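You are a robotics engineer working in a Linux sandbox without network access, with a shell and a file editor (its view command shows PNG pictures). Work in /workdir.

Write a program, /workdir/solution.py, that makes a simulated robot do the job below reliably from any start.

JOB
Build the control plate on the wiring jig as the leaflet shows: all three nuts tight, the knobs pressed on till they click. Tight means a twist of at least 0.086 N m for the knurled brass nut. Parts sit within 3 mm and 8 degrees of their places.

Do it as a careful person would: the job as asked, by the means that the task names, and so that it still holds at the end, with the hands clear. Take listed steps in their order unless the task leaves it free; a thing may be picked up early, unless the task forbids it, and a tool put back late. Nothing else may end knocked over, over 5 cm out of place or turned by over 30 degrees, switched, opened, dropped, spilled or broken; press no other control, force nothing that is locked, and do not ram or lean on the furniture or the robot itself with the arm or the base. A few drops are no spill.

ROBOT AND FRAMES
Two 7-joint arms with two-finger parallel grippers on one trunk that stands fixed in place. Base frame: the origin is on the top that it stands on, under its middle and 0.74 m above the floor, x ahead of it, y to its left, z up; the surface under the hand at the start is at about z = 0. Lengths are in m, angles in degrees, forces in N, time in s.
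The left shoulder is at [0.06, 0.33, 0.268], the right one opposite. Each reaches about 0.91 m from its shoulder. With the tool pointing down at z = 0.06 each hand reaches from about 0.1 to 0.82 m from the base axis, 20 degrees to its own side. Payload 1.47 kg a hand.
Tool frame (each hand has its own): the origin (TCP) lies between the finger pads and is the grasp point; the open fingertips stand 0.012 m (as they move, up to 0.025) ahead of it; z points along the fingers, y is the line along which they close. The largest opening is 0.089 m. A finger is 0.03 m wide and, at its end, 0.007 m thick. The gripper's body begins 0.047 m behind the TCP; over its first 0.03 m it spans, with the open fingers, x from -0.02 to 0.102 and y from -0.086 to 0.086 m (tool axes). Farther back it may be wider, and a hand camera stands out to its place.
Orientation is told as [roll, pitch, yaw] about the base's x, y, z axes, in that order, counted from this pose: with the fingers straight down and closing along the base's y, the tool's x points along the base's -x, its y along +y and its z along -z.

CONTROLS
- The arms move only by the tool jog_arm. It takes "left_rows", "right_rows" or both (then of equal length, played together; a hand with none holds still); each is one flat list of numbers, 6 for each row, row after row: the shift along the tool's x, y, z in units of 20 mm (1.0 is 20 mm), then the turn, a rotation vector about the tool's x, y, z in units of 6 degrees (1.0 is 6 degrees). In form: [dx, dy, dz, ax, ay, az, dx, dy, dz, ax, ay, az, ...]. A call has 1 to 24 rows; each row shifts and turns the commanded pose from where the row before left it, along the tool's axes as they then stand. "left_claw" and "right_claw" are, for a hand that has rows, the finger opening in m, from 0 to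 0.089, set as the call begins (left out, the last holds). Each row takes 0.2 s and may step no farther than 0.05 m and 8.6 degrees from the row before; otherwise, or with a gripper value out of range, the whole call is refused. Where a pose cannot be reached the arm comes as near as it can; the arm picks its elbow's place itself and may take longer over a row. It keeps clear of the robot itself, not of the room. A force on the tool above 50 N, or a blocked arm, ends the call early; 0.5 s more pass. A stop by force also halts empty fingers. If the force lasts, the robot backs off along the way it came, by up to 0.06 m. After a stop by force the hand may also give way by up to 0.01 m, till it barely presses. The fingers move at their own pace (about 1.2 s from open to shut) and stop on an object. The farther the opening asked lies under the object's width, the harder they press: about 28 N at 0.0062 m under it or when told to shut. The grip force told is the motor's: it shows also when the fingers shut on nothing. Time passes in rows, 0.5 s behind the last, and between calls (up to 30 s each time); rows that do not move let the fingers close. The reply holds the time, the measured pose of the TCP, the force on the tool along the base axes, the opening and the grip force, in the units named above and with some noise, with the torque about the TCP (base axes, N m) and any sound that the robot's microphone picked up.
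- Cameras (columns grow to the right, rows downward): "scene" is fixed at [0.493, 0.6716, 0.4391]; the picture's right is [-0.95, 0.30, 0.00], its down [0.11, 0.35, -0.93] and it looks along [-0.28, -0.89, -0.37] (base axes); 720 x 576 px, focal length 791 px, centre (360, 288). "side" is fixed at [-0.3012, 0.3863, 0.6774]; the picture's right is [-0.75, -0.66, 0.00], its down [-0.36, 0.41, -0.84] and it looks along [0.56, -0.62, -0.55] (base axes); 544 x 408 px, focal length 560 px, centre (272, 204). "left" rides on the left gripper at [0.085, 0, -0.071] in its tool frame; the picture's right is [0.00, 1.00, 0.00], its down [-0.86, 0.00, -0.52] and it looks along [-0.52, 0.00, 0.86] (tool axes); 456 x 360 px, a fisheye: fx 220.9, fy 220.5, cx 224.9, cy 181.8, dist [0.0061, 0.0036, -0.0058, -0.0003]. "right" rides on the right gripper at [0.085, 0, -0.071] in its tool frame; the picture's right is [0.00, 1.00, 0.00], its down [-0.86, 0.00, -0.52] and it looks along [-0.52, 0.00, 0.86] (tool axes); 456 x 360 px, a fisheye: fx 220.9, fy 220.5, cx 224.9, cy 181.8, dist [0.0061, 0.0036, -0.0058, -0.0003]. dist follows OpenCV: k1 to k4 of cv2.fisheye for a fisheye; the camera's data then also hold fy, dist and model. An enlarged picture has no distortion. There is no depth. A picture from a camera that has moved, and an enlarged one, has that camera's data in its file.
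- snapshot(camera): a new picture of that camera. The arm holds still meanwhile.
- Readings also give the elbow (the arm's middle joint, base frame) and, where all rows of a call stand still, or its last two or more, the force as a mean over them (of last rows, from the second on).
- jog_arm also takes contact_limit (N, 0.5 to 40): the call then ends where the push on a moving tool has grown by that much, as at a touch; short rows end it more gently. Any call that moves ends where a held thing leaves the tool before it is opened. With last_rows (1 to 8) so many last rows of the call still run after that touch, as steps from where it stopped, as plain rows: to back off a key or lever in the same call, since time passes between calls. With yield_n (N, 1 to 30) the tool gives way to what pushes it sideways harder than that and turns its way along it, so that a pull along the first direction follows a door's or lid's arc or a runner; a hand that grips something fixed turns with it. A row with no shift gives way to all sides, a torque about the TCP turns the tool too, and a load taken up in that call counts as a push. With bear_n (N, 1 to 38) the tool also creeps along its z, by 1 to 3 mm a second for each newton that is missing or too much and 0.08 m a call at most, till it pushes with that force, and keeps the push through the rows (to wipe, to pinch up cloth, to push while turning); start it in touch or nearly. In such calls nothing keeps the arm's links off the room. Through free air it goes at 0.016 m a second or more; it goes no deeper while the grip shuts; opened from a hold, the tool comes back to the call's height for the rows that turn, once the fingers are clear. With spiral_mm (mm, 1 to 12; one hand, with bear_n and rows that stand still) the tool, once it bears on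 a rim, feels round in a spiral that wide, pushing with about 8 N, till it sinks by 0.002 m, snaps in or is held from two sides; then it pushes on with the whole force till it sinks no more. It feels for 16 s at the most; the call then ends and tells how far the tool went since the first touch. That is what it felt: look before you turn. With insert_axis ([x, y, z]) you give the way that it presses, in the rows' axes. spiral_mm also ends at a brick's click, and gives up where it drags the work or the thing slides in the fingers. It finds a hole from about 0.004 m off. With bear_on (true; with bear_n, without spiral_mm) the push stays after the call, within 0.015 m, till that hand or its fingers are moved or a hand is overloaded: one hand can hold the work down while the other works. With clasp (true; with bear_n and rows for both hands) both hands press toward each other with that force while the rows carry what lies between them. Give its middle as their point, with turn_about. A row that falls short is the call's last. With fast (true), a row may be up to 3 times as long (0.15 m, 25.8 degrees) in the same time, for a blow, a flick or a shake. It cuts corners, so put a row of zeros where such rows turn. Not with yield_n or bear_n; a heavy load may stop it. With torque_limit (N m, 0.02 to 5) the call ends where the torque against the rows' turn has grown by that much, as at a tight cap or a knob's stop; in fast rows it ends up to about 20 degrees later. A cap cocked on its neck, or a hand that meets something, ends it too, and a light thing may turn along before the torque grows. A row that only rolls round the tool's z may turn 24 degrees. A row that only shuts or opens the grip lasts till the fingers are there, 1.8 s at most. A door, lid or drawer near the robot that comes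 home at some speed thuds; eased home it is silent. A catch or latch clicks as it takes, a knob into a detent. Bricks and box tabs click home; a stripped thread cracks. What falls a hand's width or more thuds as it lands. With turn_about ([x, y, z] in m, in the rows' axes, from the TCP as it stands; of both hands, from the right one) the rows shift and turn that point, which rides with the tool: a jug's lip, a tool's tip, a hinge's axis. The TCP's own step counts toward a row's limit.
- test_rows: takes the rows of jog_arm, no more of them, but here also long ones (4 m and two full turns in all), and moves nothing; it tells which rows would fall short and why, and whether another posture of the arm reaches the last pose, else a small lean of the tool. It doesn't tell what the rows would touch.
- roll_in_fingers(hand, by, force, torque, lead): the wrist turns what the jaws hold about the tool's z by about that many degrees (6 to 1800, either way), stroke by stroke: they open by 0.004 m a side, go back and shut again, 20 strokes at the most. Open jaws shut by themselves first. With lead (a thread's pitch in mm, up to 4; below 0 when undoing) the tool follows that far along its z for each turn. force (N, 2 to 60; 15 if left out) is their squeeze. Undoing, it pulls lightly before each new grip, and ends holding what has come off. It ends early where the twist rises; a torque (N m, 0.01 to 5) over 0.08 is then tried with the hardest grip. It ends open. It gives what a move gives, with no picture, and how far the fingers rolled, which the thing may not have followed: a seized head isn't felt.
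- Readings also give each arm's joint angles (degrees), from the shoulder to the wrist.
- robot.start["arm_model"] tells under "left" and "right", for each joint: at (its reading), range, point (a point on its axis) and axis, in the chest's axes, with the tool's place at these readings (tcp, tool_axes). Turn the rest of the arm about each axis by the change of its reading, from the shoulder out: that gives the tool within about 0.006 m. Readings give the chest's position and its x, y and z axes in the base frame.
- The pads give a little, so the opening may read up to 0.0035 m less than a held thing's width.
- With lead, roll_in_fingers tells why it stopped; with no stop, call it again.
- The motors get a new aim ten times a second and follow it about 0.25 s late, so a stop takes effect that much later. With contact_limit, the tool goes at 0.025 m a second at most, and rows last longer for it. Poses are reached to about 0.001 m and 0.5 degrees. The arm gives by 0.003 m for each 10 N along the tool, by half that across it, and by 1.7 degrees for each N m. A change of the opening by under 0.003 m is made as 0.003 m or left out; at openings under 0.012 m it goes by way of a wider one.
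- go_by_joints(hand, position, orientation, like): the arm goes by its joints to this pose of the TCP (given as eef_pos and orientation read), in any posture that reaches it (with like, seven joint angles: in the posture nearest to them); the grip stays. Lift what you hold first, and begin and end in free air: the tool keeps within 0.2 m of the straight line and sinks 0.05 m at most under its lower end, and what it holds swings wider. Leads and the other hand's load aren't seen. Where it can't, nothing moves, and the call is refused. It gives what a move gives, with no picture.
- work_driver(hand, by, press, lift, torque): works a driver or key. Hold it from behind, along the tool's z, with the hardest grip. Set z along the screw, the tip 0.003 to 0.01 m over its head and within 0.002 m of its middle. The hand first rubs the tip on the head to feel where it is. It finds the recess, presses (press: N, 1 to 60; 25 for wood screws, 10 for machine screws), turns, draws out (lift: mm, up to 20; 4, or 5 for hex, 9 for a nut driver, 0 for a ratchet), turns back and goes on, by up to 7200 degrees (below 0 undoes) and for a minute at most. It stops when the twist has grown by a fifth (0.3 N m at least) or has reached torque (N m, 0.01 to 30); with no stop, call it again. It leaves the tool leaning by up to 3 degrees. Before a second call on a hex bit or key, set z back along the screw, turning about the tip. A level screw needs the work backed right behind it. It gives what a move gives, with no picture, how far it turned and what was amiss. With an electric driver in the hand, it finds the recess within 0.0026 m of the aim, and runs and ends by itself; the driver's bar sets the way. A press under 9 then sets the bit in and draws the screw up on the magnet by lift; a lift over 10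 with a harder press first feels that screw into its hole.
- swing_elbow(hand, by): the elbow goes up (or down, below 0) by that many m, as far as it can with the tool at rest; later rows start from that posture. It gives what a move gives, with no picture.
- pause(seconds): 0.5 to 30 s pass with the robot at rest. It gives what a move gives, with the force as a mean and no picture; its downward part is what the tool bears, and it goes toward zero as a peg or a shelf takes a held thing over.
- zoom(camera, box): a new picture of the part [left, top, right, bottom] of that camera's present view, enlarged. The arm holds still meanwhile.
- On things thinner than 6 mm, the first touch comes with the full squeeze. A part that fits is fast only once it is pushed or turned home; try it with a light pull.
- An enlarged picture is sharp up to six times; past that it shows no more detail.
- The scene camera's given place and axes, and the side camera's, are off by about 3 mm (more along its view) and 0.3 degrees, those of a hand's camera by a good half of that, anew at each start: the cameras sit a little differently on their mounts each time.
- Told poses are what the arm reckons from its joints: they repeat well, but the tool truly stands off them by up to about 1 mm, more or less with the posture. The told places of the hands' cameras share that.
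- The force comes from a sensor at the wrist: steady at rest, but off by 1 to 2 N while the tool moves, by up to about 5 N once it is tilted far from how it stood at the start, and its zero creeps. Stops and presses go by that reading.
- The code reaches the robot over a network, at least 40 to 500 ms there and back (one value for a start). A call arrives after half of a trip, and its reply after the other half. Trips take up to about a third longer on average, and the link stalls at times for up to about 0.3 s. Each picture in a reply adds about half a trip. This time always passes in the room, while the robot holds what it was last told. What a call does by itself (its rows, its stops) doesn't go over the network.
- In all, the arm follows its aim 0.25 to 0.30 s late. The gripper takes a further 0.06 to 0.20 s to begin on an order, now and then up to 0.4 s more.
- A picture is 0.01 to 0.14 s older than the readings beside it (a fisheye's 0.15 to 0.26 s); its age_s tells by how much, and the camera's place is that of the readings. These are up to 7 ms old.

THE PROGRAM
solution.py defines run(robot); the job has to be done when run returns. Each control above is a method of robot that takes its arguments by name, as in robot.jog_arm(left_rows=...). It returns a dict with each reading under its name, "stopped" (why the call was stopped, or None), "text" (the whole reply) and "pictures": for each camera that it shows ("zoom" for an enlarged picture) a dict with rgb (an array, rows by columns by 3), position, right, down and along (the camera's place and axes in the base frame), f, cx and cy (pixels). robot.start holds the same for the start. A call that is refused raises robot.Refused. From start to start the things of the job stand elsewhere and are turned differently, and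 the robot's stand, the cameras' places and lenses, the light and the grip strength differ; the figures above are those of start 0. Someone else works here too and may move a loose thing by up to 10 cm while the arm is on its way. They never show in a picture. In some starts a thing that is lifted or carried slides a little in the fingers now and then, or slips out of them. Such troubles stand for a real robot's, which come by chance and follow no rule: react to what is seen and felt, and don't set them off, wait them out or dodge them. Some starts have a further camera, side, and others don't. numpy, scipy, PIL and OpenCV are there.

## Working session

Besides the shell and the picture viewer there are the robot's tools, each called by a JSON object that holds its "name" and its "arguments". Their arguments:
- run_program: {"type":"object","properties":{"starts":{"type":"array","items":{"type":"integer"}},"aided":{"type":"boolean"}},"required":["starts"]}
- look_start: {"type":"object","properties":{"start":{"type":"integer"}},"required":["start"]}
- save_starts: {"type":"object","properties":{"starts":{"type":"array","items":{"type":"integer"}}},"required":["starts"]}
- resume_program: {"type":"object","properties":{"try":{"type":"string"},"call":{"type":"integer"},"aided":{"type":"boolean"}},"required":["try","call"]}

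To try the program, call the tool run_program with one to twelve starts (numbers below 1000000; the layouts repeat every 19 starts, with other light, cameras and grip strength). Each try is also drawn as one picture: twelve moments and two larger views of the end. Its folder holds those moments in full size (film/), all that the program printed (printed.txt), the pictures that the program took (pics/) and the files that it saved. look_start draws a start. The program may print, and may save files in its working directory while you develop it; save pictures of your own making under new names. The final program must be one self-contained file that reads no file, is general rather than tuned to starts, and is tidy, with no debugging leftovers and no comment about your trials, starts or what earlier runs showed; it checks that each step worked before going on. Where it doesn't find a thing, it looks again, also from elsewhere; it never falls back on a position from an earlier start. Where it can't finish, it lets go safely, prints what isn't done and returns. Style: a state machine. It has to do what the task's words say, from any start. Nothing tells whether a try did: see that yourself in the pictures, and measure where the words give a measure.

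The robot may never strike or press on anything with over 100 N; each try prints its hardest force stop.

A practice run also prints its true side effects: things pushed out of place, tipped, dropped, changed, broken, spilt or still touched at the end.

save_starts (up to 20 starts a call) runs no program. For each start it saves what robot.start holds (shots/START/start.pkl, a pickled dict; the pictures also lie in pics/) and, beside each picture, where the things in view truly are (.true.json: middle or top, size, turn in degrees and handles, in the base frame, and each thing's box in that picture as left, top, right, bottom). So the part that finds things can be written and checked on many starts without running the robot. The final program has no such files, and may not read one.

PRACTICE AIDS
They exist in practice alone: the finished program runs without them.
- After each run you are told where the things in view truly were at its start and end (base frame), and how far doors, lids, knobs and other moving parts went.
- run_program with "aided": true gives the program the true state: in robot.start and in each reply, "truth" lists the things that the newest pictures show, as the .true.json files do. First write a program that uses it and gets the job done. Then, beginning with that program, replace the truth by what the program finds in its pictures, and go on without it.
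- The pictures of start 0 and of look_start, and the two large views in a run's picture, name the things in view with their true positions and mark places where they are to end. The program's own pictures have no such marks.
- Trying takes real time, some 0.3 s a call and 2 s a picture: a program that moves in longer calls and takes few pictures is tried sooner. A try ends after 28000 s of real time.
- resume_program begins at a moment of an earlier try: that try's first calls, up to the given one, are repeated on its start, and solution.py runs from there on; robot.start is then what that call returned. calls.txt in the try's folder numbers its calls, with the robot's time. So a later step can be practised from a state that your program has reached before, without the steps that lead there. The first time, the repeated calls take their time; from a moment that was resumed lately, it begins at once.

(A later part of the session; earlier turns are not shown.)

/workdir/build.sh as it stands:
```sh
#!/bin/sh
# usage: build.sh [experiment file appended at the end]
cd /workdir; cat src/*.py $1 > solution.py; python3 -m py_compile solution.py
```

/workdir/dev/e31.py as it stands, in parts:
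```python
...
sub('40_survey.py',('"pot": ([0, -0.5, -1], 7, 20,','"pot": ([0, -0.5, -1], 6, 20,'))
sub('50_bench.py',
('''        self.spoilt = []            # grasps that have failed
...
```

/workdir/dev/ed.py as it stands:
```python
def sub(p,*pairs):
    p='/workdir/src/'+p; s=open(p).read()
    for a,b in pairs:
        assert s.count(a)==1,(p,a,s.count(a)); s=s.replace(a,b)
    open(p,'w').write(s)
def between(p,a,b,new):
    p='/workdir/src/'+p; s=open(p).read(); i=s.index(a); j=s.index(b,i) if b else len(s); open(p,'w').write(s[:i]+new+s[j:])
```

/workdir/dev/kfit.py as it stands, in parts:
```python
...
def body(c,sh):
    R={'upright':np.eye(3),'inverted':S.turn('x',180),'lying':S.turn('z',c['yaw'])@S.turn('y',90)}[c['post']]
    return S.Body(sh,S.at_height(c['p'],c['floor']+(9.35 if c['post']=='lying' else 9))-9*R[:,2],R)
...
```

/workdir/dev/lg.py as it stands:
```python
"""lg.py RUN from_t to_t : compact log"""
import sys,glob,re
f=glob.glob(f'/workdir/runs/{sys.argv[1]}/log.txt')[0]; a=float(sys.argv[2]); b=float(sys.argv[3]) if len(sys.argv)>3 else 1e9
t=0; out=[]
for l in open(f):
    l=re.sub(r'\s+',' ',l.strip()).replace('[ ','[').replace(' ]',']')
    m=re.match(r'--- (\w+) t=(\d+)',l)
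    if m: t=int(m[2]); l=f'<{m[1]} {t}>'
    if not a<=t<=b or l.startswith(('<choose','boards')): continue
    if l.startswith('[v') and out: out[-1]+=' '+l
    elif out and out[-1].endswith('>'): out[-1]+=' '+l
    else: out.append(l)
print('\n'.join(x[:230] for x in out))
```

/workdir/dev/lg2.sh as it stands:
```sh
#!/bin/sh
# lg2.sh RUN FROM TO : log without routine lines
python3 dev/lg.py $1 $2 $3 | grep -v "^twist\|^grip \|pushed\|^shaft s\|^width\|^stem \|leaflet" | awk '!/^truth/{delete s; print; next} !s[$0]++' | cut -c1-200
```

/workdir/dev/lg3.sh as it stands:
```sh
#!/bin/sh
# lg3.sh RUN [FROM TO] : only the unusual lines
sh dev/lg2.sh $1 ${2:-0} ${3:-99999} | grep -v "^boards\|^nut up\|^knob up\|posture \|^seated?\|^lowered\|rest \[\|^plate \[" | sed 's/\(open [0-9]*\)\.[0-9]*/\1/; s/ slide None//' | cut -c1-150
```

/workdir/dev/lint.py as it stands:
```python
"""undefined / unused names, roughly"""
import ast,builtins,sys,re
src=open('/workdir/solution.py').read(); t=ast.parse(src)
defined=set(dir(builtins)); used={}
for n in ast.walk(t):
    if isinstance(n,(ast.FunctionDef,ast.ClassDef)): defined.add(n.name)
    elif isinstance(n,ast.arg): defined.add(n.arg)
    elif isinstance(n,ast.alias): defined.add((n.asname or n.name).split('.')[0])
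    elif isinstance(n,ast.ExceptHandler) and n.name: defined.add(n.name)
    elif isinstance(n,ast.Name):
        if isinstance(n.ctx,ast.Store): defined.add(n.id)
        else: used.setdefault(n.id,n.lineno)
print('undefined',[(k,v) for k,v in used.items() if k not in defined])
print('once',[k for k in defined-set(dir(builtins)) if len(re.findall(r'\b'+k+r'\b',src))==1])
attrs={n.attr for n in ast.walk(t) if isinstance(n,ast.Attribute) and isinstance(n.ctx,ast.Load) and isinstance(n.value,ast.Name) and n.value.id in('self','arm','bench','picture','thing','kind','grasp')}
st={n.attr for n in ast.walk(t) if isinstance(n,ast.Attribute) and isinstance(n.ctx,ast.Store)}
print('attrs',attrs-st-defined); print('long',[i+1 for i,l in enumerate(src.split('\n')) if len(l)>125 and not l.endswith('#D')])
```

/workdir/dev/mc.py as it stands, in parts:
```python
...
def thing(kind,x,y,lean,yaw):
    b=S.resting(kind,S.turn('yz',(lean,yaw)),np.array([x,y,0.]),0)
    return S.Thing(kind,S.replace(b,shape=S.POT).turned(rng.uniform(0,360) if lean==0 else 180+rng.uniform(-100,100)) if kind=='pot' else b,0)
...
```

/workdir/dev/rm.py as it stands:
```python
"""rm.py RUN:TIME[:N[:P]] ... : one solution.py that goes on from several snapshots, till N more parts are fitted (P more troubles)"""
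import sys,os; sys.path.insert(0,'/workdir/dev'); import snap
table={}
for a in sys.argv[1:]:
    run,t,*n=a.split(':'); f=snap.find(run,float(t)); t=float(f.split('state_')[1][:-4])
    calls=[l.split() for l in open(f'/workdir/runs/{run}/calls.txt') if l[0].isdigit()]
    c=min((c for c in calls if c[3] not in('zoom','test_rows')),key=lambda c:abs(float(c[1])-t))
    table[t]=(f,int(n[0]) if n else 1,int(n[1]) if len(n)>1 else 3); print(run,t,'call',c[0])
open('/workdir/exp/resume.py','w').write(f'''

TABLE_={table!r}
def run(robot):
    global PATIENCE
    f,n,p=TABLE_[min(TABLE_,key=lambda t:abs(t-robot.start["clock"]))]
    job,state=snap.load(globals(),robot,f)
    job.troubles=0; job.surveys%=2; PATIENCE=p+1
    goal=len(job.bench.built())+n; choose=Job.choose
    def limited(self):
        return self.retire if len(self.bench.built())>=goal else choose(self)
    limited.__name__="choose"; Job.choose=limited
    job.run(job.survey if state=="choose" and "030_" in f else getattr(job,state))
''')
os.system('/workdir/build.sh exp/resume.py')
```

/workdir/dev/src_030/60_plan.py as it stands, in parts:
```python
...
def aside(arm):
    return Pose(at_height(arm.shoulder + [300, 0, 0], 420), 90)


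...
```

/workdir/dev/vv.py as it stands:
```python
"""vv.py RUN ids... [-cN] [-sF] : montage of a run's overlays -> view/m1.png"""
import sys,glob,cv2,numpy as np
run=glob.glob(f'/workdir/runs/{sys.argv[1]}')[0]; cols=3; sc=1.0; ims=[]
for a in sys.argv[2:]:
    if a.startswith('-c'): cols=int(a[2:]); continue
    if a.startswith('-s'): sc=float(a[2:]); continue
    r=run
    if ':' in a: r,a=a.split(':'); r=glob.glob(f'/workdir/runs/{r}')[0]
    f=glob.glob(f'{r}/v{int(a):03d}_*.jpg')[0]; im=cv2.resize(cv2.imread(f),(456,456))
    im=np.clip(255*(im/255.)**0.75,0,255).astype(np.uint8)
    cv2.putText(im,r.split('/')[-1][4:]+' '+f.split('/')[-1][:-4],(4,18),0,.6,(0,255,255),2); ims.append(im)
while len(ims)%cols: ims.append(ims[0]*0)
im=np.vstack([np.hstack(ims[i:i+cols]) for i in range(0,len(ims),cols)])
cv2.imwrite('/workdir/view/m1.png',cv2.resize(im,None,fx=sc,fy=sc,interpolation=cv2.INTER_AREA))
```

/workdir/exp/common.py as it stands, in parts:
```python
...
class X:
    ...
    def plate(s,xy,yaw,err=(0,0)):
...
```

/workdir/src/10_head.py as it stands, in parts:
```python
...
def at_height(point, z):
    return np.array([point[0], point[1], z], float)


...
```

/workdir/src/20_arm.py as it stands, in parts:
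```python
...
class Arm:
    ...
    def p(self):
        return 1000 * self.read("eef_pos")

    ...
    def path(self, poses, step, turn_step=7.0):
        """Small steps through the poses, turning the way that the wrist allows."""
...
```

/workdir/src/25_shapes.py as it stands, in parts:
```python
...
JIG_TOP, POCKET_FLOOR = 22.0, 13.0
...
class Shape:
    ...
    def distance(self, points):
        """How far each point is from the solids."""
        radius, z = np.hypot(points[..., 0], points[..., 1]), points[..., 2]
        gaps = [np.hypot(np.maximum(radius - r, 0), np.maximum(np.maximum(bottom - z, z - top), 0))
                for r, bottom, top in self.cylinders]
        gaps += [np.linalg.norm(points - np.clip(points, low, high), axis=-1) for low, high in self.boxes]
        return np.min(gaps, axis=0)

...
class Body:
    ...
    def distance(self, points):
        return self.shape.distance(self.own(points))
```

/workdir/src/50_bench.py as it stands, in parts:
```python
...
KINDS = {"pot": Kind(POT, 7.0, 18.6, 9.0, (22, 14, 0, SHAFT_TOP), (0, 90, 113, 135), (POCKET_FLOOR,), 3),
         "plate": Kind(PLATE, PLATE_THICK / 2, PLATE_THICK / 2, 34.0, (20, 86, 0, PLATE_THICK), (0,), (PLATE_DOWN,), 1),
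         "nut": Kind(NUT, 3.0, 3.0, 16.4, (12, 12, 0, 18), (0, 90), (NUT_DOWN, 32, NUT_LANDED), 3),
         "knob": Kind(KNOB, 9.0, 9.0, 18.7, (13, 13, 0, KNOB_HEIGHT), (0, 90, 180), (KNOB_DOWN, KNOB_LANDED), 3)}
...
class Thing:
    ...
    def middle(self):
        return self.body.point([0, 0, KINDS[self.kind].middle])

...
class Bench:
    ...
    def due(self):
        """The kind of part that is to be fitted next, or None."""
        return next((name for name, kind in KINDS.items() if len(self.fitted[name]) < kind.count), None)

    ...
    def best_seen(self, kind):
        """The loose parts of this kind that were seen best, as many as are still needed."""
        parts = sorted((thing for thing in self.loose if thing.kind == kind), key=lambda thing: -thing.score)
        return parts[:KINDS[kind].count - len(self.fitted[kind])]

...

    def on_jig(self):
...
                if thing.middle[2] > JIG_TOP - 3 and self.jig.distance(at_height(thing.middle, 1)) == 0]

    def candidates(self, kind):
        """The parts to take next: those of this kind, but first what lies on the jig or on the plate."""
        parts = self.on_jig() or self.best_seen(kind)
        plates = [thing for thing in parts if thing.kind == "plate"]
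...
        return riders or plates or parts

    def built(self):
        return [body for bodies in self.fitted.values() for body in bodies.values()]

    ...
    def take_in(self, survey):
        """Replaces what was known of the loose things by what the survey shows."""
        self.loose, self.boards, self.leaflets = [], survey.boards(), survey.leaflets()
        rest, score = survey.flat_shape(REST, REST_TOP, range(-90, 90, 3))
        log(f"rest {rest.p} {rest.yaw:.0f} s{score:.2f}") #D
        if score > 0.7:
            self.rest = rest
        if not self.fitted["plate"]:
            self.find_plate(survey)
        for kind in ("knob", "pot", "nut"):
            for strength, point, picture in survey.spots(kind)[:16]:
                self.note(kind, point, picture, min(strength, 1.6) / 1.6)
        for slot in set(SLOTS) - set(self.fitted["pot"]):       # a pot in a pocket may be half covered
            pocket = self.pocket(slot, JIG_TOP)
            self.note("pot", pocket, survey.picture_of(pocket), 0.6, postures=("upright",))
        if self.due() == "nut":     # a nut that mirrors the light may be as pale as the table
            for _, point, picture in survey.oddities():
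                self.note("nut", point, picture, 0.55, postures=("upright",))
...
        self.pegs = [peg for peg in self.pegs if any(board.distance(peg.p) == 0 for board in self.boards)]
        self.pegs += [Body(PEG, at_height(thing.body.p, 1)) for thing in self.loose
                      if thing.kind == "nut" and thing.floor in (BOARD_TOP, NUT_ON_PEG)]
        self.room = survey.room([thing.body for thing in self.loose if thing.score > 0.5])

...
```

```bash
cd /workdir; for R in $(ls runs | tail -4); do echo "=== $R"; sh dev/lg3.sh $R | grep -v "^plate up" | head -40; done
```

```text
=== 043_start18
pot upright 0 [440.4 165.3 7.] yaw -5 floor 0 s0.70
pot lying 91 [93.7 -90.5 12.] yaw -151 floor 0 s0.68
<approach 422> grasp left pot [442.8 169.5 44.2] yaw 60 tilt -12 open 19 cost 11.2
look pot lean 0 to 0 [439.6 165.2 7.] moved [-0.8 -0.1 0.] yaw -6 floor 0 s0.82 [v001]
grasp left pot [442. 169.3 44.2] yaw 60 tilt -12 open 19 cost 11.2
<take 437> at grasp off [0.2 0.8 0.4]
<set_down 451> set down at [419.9 100. 0.] lean 0 touch True
<approach 461> grasp left pot [419.8 100. 38.9] yaw 255 tilt 0 open 19 cost 0.3
look pot lean 0 to 0 [419.6 99.8 7.] moved [-0.3 -0.2 -0.] yaw 83 floor 0 s0.82 [v002]
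grasp left pot [419.6 99.8 38.9] yaw 255 tilt 0 open 19 cost 0.1
<take 467> at grasp off [0. -0.6 -0.]
<fit_pot 482> held [0.1 0.3 38.9] moved [-0.3 0.3 0.] lean 0.7 yaw 179.6 s0.81 [v003]
<approach 505> grasp left pot [91.1 -90.5 28.9] yaw 450 tilt 0 open 42 cost 22.2
look pot lean 91 to 118 [91.6 -89.9 12.] moved [-2.1 0.6 -0.] yaw -152 floor 0 s0.86 [v005]
grasp left pot [89. -89.8 28.9] yaw 448 tilt 0 open 43 cost 22.0
<take 512> at grasp off [-0.7 0.2 -0.3]
<set_down 525> set down at [185.5 -82.8 12.5] lean 91 touch True
<approach 534> grasp left pot [159.5 -67.5 32.4] yaw 330 tilt 0 open 19 cost 1.0
look pot lean 91 to 152 [180.6 -78.7 11.9] moved [1.2 0.6 -0.2] yaw -118 floor 0 s0.76 [v006]
grasp left pot [160. -67.8 32.] yaw 332 tilt 0 open 19 cost 0.6
<take 543> at grasp off [0.1 0.4 0.7]
<set_down 555> set down at [184.7 -80.9 5.7] lean 31 touch True
<approach 563> grasp left pot [181.5 -79.2 38.9] yaw 45 tilt 0 open 19 cost 0.2
look pot lean 0 to 0 [189.7 -81.8 7.] moved [8.2 -2.6 0.] yaw -119 floor 0 s0.82 [v007]
grasp left pot [189.7 -81.8 38.9] yaw 60 tilt 0 open 19 cost 0.0
<take 569> at grasp off [0.7 -0.3 0.1]
<fit_pot 584> held [-0.2 0.2 39.] moved [-0.3 0.2 0.] lean 1.4 yaw -179.8 s0.78 [v008]
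<retire 627>
=== 044_start4
<recover 724> seated? pot 0 off [0.4 -0.3 -0.] lean 0.2 yaw -0.5 s0.74 [v001]
knob lying 90 [390.4 96.1 9.3] yaw -150 floor 0 s0.68
knob lying 91 [532.5 292.8 9.1] yaw 16 floor 0 s0.37
pot lying 134 [372.4 -7.9 22.8] yaw -40 floor 2 s0.35
pot lying 138 [363.1 -145.4 22.5] yaw 144 floor 2 s0.33
<straighten 788> seated? pot 0 off [0.4 -0.4 -0.] lean 0.4 yaw -0.5 s0.82 [v005]
<approach 806> grasp left pot [383.7 -6.3 39.6] yaw 217 tilt 0 open 45 cost 17.7
look pot lean 134 to 172 [382.1 -0.9 20.5] moved [9.7 7.1 -2.3] yaw -110 floor 0 s0.43 [v008]
TROUBLE in approach: the pot is not at [372. -8. 23.]
<recover 818> seated? pot 0 off [-0.6 -0.8 -0.] lean 0.3 yaw -0.4 s0.80 [v009]
knob lying 90 [390.6 95.8 9.3] yaw -150 floor 0 s0.71
pot lying 135 [361.8 -142.9 20.4] yaw 20 floor 0 s0.38
pot lying 136 [372. -5.4 22.6] yaw -21 floor 2 s0.24
<straighten 881> seated? pot 0 off [0.5 -0.4 -0.] lean 0.4 yaw -0.5 s0.82 [v013]
<approach 900> grasp left pot [382.7 -4. 39.6] yaw 210 tilt 0 open 42 cost 16.3
look pot lean 142 to -159 [383. -0.6 22.2] moved [11. 4.8 -0.5] yaw -69 floor 2 s0.43 [v016]
TROUBLE in approach: the pot is not at [372. -5. 23.]
<recover 912> seated? pot 0 off [-0.3 -0.9 -0.] lean 0.2 yaw -1.0 s0.80 [v017]
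knob lying 90 [390.7 95.3 9.3] yaw -149 floor 0 s0.72
pot lying 135 [372.3 -8.5 22.8] yaw -19 floor 2 s0.15
pot lying 137 [363.5 -145. 22.6] yaw 166 floor 2 s0.36
<straighten 976> seated? pot 0 off [0.5 -0.4 -0.] lean 0.3 yaw -0.4 s0.76 [v021]
<approach 994> grasp left pot [353.1 -145.8 41.7] yaw -170 tilt 50 open 36 cost 12.7
look pot lean 142 to -21 [362.5 -144.1 22.2] moved [-0.9 0.9 -0.4] yaw 64 floor 2 s0.34 [v024]
TROUBLE in approach: the pot is not at [363. -145. 23.]
<recover 1006> seated? pot 0 off [-0.4 -0.4 -0.] lean 0.4 yaw -0.6 s0.84 [v025]
<survey 1028> <give_up 1028>
=== 045_start7
pot upright 0 [98. -191. 7.] yaw -122 floor 0 s0.71
<approach 498> grasp left pot [102.9 -192.3 44.1] yaw 345 tilt 34 open 19 cost 13.4
look pot lean 0 to 0 [97.7 -191.1 7.] moved [-0.3 -0.2 0.] yaw -123 floor 0 s0.86 [v001]
grasp left pot [102.7 -192.5 44.1] yaw 345 tilt 34 open 19 cost 13.4
<take 521> at grasp off [0.2 -0.1 0.2]
<set_down 538> set down at [360.1 19. -0.1] lean 0 touch True
<approach 565> grasp left pot [360.1 19. 38.9] yaw 240 tilt 0 open 19 cost 0.8
look pot lean 0 to 0 [360.8 18.3 7.] moved [0.8 -0.7 -0.] yaw 103 floor 0 s0.80 [v002]
grasp left pot [360.8 18.3 38.9] yaw 240 tilt 0 open 19 cost 0.4
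<take 575> at grasp off [0.7 -0.9 0.1]
<fit_pot 592> held [0.3 -0.4 38.9] moved [-0. -0.4 0.] lean 0.7 yaw -179.5 s0.84 [v003]
<retire 646>
=== 046_start16
<recover 1485> seated? knob -1 off [2.9 -3.1 -0.] lean 0.0 yaw 0.0 s0.34 [v001]
knob lying 85 [254.2 -210.8 10.] yaw -70 floor 0 s0.81
pot lying 137 [305.5 -142.1 42.3] yaw 40 floor 22 s0.38
pot lying 136 [299.4 -0.1 42.3] yaw -14 floor 22 s0.35
<straighten 1534> seated? plate 0 off [-1.6 0.5 -0.] lean 0.2 yaw 1.4 s0.84 [v003]
<approach 1572> grasp left knob [257.4 -220.3 31.] yaw 109 tilt 0 open 28 cost 4.1
look knob lean 89 to 19 [255. -210.9 9.4] moved [0.8 -0.1 -0.6] yaw 17 floor 0 s0.89 [v005]
grasp left knob [266.1 -207.1 29.7] yaw 19 tilt 50 open 28 cost 2.7
look knob lean 90 to 20 [255.2 -210.6 9.3] moved [0.2 0.3 -0.1] yaw 29 floor 0 s0.84 [v006]
grasp left knob [266.2 -206.6 29.6] yaw 20 tilt 50 open 28 cost 3.4
<take 1583> at grasp off [0.1 0.1 0.7]
<set_down 1596> set down at [181.1 -81.8 2.9] lean 19 touch True
<approach 1607> grasp left knob [179.6 -79.1 30.] yaw 120 tilt 0 open 28 cost 0.0
look knob lean 0 to 0 [180.4 -81.7 9.] moved [0.8 -2.6 0.] yaw 0 floor 0 s0.82 [v007]
grasp left knob [180.4 -81.7 30.] yaw 120 tilt 0 open 28 cost 0.0
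<take 1610> at grasp off [-0.6 -0.1 0.3]
<fit_knob 1622> held [0.2 0.6 30.4] moved [0.1 0.6 0.] lean 0.4 yaw -30.2 s0.85 [v008]
<press 1638> knob top 55.8 []
TROUBLE in choose: no knob is in sight
<recover 1663> seated? knob 1 off [-3.2 1.5 0.] lean 0.0 yaw 0.0 s0.33 [v012]
knob lying 91 [531.8 293. 9.2] yaw 18 floor 0 s0.34
<approach 1707> grasp left knob [298.1 -104.1 59.] yaw 105 tilt 0 open 28 cost 2.4
look knob lean 0 to 0 [296. -96.3 38.] moved [-0. 0.1 0.] yaw 0 floor 29 s0.84 [v013]
grasp left knob [298. -104. 59.] yaw 105 tilt 0 open 28 cost 2.2
<take 1723> at grasp off [0.7 -0.1 -0.7]
<fit_knob 1736> held [-8.7 0.6 29.8] moved [-0.5 0.6 -0.] lean 0.4 yaw -14.8 s0.83 [v014]
<retire 1750>
```

```bash
cd /workdir && python3 - <<'E'
import sys; sys.path.insert(0,'dev')
from ed import *
between('50_bench.py','''    def on_jig(self):''','''    def built(self):''','''    def in_the_way(self):
        """The loose parts that are needed next or were seen well enough to be moved aside."""
        return [thing for kind in KINDS for thing in self.best_seen(kind) if thing.score > 0.45 or kind == self.due()]

    def on_jig(self):
        return [thing for thing in self.in_the_way()
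                if thing.middle[2] > JIG_TOP - 3 and self.jig.distance(at_height(thing.middle, 1)) == 0]

    def candidates(self, kind):
        """The parts to take next: those of this kind, but first what lies on the jig or on the plate."""
        parts = self.on_jig() or self.best_seen(kind)
        plates = [thing for thing in parts if thing.kind == "plate"]
        riders = [thing for thing in self.in_the_way() for plate in plates
                  if thing.floor > plate.body.p[2] + 1 and plate.body.distance(at_height(thing.middle, thing.floor)) < 2]
        return riders or plates or parts

''')
sub('50_bench.py',
('''        self.pegs = [peg for peg''','''        self.loose = [thing for thing in self.loose if thing.score > 0.45 or thing in self.best_seen(thing.kind)]
        self.pegs = [peg for peg'''))
E
python3 dev/rm.py 030_start4:723 030_start3:633 030_start6:265
```

```text
030_start4 723.6 call 617
030_start3 633.3 call 495
030_start6 265.7 call 186
```

{"name": "resume_program", "arguments": {"try": "030_start4", "call": 617}}

```text
start 4: the program ran to its end; ended at 1054 s after 286 calls; force stops 0; side effects: none; picture: runs/047_start4/film.png
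truly, at the start (base frame, m): control pot middle [0.268, 0.165, 0.017], turned -82.0 degrees; control pot middle [0.172, -0.018, 0.017], turned 83.0 degrees; control pot middle [0.248, -0.062, 0.017], turned 180.0 degrees; control plate middle [0.416, -0.038, 0.015], turned -104.0 degrees; knurled brass nut middle [0.281, -0.227, 0.024], turned 60.0 degrees; black dome knob middle [0.348, -0.315, 0.023], turned -63.0 degrees; knurled brass nut middle [0.324, -0.253, 0.024], turned 60.0 degrees; black dome knob middle [0.392, 0.097, 0.009], turned -61.0 degrees; knurled brass nut middle [0.368, -0.278, 0.024], turned 60.0 degrees; black dome knob middle [0.465, -0.33, 0.009], turned -113.0 degrees; control plate leaflet middle [0.584, -0.088, 0.133], turned -89.0 degrees; plate rest middle [0.416, -0.038, 0.007], turned -104.0 degrees; pole piece middle [0.394, 0.296, 0.021], turned -90.0 degrees; knob board middle [0.31, -0.277, 0.013], turned -120.0 degrees; pole piece middle [0.362, 0.296, 0.021], turned -90.0 degrees; pole piece middle [0.33, 0.296, 0.021], turned -90.0 degrees
truly, at the end (base frame, m): control pot middle [0.3, -0.114, 0.03], turned -89.0 degrees; control pot middle [0.3, -0.025, 0.03], turned -91.0 degrees; control pot middle [0.3, -0.07, 0.03], turned -90.0 degrees; control plate middle [0.375, -0.075, 0.001], turned -91.0 degrees; knurled brass nut middle [0.281, -0.227, 0.024], turned 60.0 degrees; black dome knob middle [0.348, -0.315, 0.023], turned -63.0 degrees; knurled brass nut middle [0.324, -0.253, 0.024], turned 60.0 degrees; black dome knob middle [0.392, 0.097, 0.009], turned -61.0 degrees; knurled brass nut middle [0.368, -0.278, 0.024], turned 60.0 degrees; black dome knob middle [0.465, -0.33, 0.009], turned -113.0 degrees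; plate rest middle [0.431, -0.036, 0.007], turned -97.0 degrees; knob board middle [0.31, -0.277, 0.013], turned -120.0 degrees; control plate leaflet middle [0.584, -0.088, 0.133], turned -89.0 degrees; pole piece middle [0.298, 0.296, 0.021], turned -90.0 degrees; pole piece middle [0.33, 0.296, 0.021], turned -90.0 degrees; pole piece middle [0.266, 0.296, 0.021], turned -90.0 degrees
Trouble in fit_plate: the left arm was stopped: stopped in row 4 (left hand): the held thing left the tool; the commanded pose is now the measured one
Not done: 1 plate not on the pots; 3 nuts not tight; 3 knobs not clicked
```

```bash
cd /workdir; for R in $(ls runs | tail -1); do echo "=== $R"; sh dev/lg3.sh $R | head -40; done
```

```text
=== 047_start4
<recover 724> seated? pot 0 off [0.5 -0.2 -0.] lean 0.3 yaw -0.5 s0.75 [v001]
plate upright 0 [367.9 -76.2 1.1] yaw -3 floor 0 s0.92
knob lying 90 [390.9 94.7 9.3] yaw -152 floor 0 s0.72
<straighten 788> seated? pot 0 off [0.6 -0.4 -0.] lean 0.4 yaw -0.6 s0.78 [v005]
<approach 810> grasp left plate [367.9 -76.2 27.7] yaw 30 tilt 0.0 open 10 cost 6.5 slide [7.1 7.1 0.]
look plate lean 2 to -10 [369. -74.8 0.8] moved [1.1 1.3 -0.3] yaw -4 floor 0 s0.71 [v008]
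grasp left plate [369. -74.8 27.7] yaw 50 tilt 0.0 open 10 cost 2.1 slide [9.2 3.8 0.]
look plate lean 2 to -10 [369. -74.5 0.8] moved [-0. 0.4 -0.] yaw -5 floor 0 s0.81 [v009]
grasp left plate [369. -74.5 27.7] yaw 50 tilt 0.0 open 10 cost 2.0 slide [9.2 3.8 0.]
<drag 822> pinned off [0.8 -0.6 3.1]
pressing [-1.7 1.2 4.3]
dragged [10. 2.9 3.6] [-1.5 -0.8 4.3]
<recover 832> seated? pot 0 off [0.4 0.5 -0.] lean 0.5 yaw -0.8 s0.78 [v010]
plate upright 0 [367.6 -74.3 1.1] yaw -3 floor 0 s0.91
knob lying 90 [390.9 94.6 9.3] yaw -151 floor 0 s0.75
<straighten 896> seated? pot 0 off [0.9 -0.4 0.] lean 0.3 yaw -0.8 s0.81 [v014]
<approach 916> grasp left plate [367.6 -74.3 27.7] yaw 90 tilt 0.0 open 10 cost 3.9 slide [10. -0. 0.]
look plate lean 0 to 0 [368.5 -74.3 1.1] moved [1. 0.1 -0.] yaw -4 floor 0 s0.80 [v017]
grasp left plate [368.5 -74.3 27.7] yaw 90 tilt 0.0 open 10 cost 1.8 slide [10. -0. 0.]
<drag 924> pinned off [0.5 -0.3 0.3]
pressing [-1.8 1.3 4.5]
dragged [9.7 -0.8 0.1] [-2.3 0.1 4.1]
<recover 934> seated? pot 0 off [-0.3 0.5 -0.1] lean 0.3 yaw -0.6 s0.86 [v018]
plate upright 0 [375.8 -76.2 1.1] yaw -3 floor 0 s0.91
knob lying 89 [391. 95. 9.4] yaw -151 floor 0 s0.74
<straighten 995> seated? pot 0 off [0.6 -0.1 -0.] lean 0.4 yaw -0.5 s0.76 [v022]
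<approach 1014> grasp left plate [378.4 -28.3 26.1] yaw 87 tilt 0 open 39 cost 5.4
look plate lean 0 to 0 [376.3 -75.1 1.1] moved [0.5 1.1 -0.1] yaw -5 floor 0 s0.83 [v025]
grasp left plate [379.8 -31.3 26.1] yaw 85 tilt 0 open 39 cost 3.8
<take 1020> at grasp off [-0.1 0.1 -1.6]
<fit_plate 1033> move stopped in row 4 (left hand): the held thing left the tool; the commanded pose is now the measured one [345.5 -48.7 78.7] [345.5
TROUBLE in fit_plate: the left arm was stopped: stopped in row 4 (left hand): the held thing left the tool; the commanded pose is now the measured one
<recover 1034> seated? pot 0 off [0. 0.2 -0.1] lean 0.2 yaw -0.4 s0.85 [v026]
<survey 1050> <give_up 1050>
```

```bash
cd /workdir && python3 dev/lg.py 047_start4 1014 1036 | cut -c1-220; awk '$2>1019 && $2<1037' runs/047_start4/calls.txt | cut -c1-160; ls runs/047_start4/film; python3 dev/vv.py 047_start4 9 17 25 -c3 -s0.9
```

```text
<approach 1014> grasp left plate [378.4 -28.3 26.1] yaw 87 tilt 0 open 39.0 cost 5.4 slide None
look plate lean 0 to 0 [376.3 -75.1 1.1] moved [0.5 1.1 -0.1] yaw -5 floor 0 s0.83 [v025]
grasp left plate [379.8 -31.3 26.1] yaw 85 tilt 0 open 39.0 cost 3.8 slide None
<take 1020> at grasp off [-0.1 0.1 -1.6]
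width 33.6
<fit_plate 1033> move stopped in row 4 (left hand): the held thing left the tool; the commanded pose is now the measured one [345.5 -48.7 78.7] [345.5 -48.7 78.7] 0
TROUBLE in fit_plate: the left arm was stopped: stopped in row 4 (left hand): the held thing left the tool; the commanded pose is now the measured one
<recover 1034> seated? pot 0 off [0. 0.2 -0.1] lean 0.2 yaw -0.4 s0.85 [v026]
seated? pot -1 off [-0.5 0.5 -0.1] lean 0.3 yaw -0.9 s0.84 [v027]
seated? pot 1 off [-0.2 1.1 -0.1] lean 0.2 yaw 1.0 s0.86 [v028]
seated? plate 0 off [-5.1 -0. 0.] lean 0.0 yaw -1.7 s0.15 [v029]
869 1019.4 s jog_arm
870 1020.5 s pause
871 1020.6 s zoom
872 1021.0 s test_rows
873 1022.1 s jog_arm
874 1024.5 s jog_arm
875 1025.7 s jog_arm
876 1026.7 s jog_arm
877 1027.8 s jog_arm
878 1029.6 s jog_arm
879 1031.0 s jog_arm
880 1032.7 s jog_arm
881 1032.9 s test_rows
882 1033.1 s test_rows
883 1034.4 s jog_arm
884 1035.9 s jog_arm
885 1036.0 s test_rows
886 1036.2 s test_rows
00_723s.png
01_761s.png
02_761s.png
03_802s.png
04_845s.png
05_890s.png
06_890s.png
07_938s.png
08_988s.png
09_1041s.png
10_1041s.png
11_1054s.png
```

View /workdir/view/m1.png

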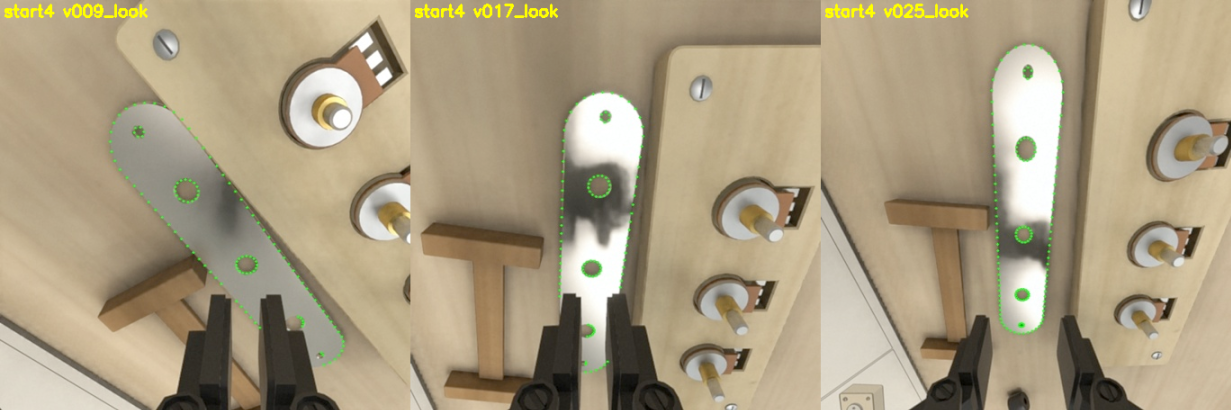

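```bash
cd /workdir; ls; wc -l src/*.py; cat final.sh build.sh
```

```text
__pycache__
build.sh
dev
exp
final.sh
pics
runs
shots
solution.py
src
start0
view
    57 src/10_head.py
    29 src/15_debug.py
   289 src/20_arm.py
   197 src/25_shapes.py
   151 src/30_picture.py
   163 src/40_survey.py
   366 src/50_bench.py
   302 src/60_plan.py
   494 src/70_job.py
  2048 total
#!/bin/sh
# the self-contained build: no debug lines
cd /workdir; cat $(ls src/*.py | grep -v 15_debug) | grep -v '#D$' | python3 -c "
import sys,re
s=sys.stdin.read(); s=re.sub(r'\n{4,}','\n\n\n',s); sys.stdout.write(s)" > solution.py; python3 -m py_compile solution.py; python3 dev/lint.py
#!/bin/sh
# usage: build.sh [experiment file appended at the end]
cd /workdir; cat src/*.py $1 > solution.py; python3 -m py_compile solution.py
```

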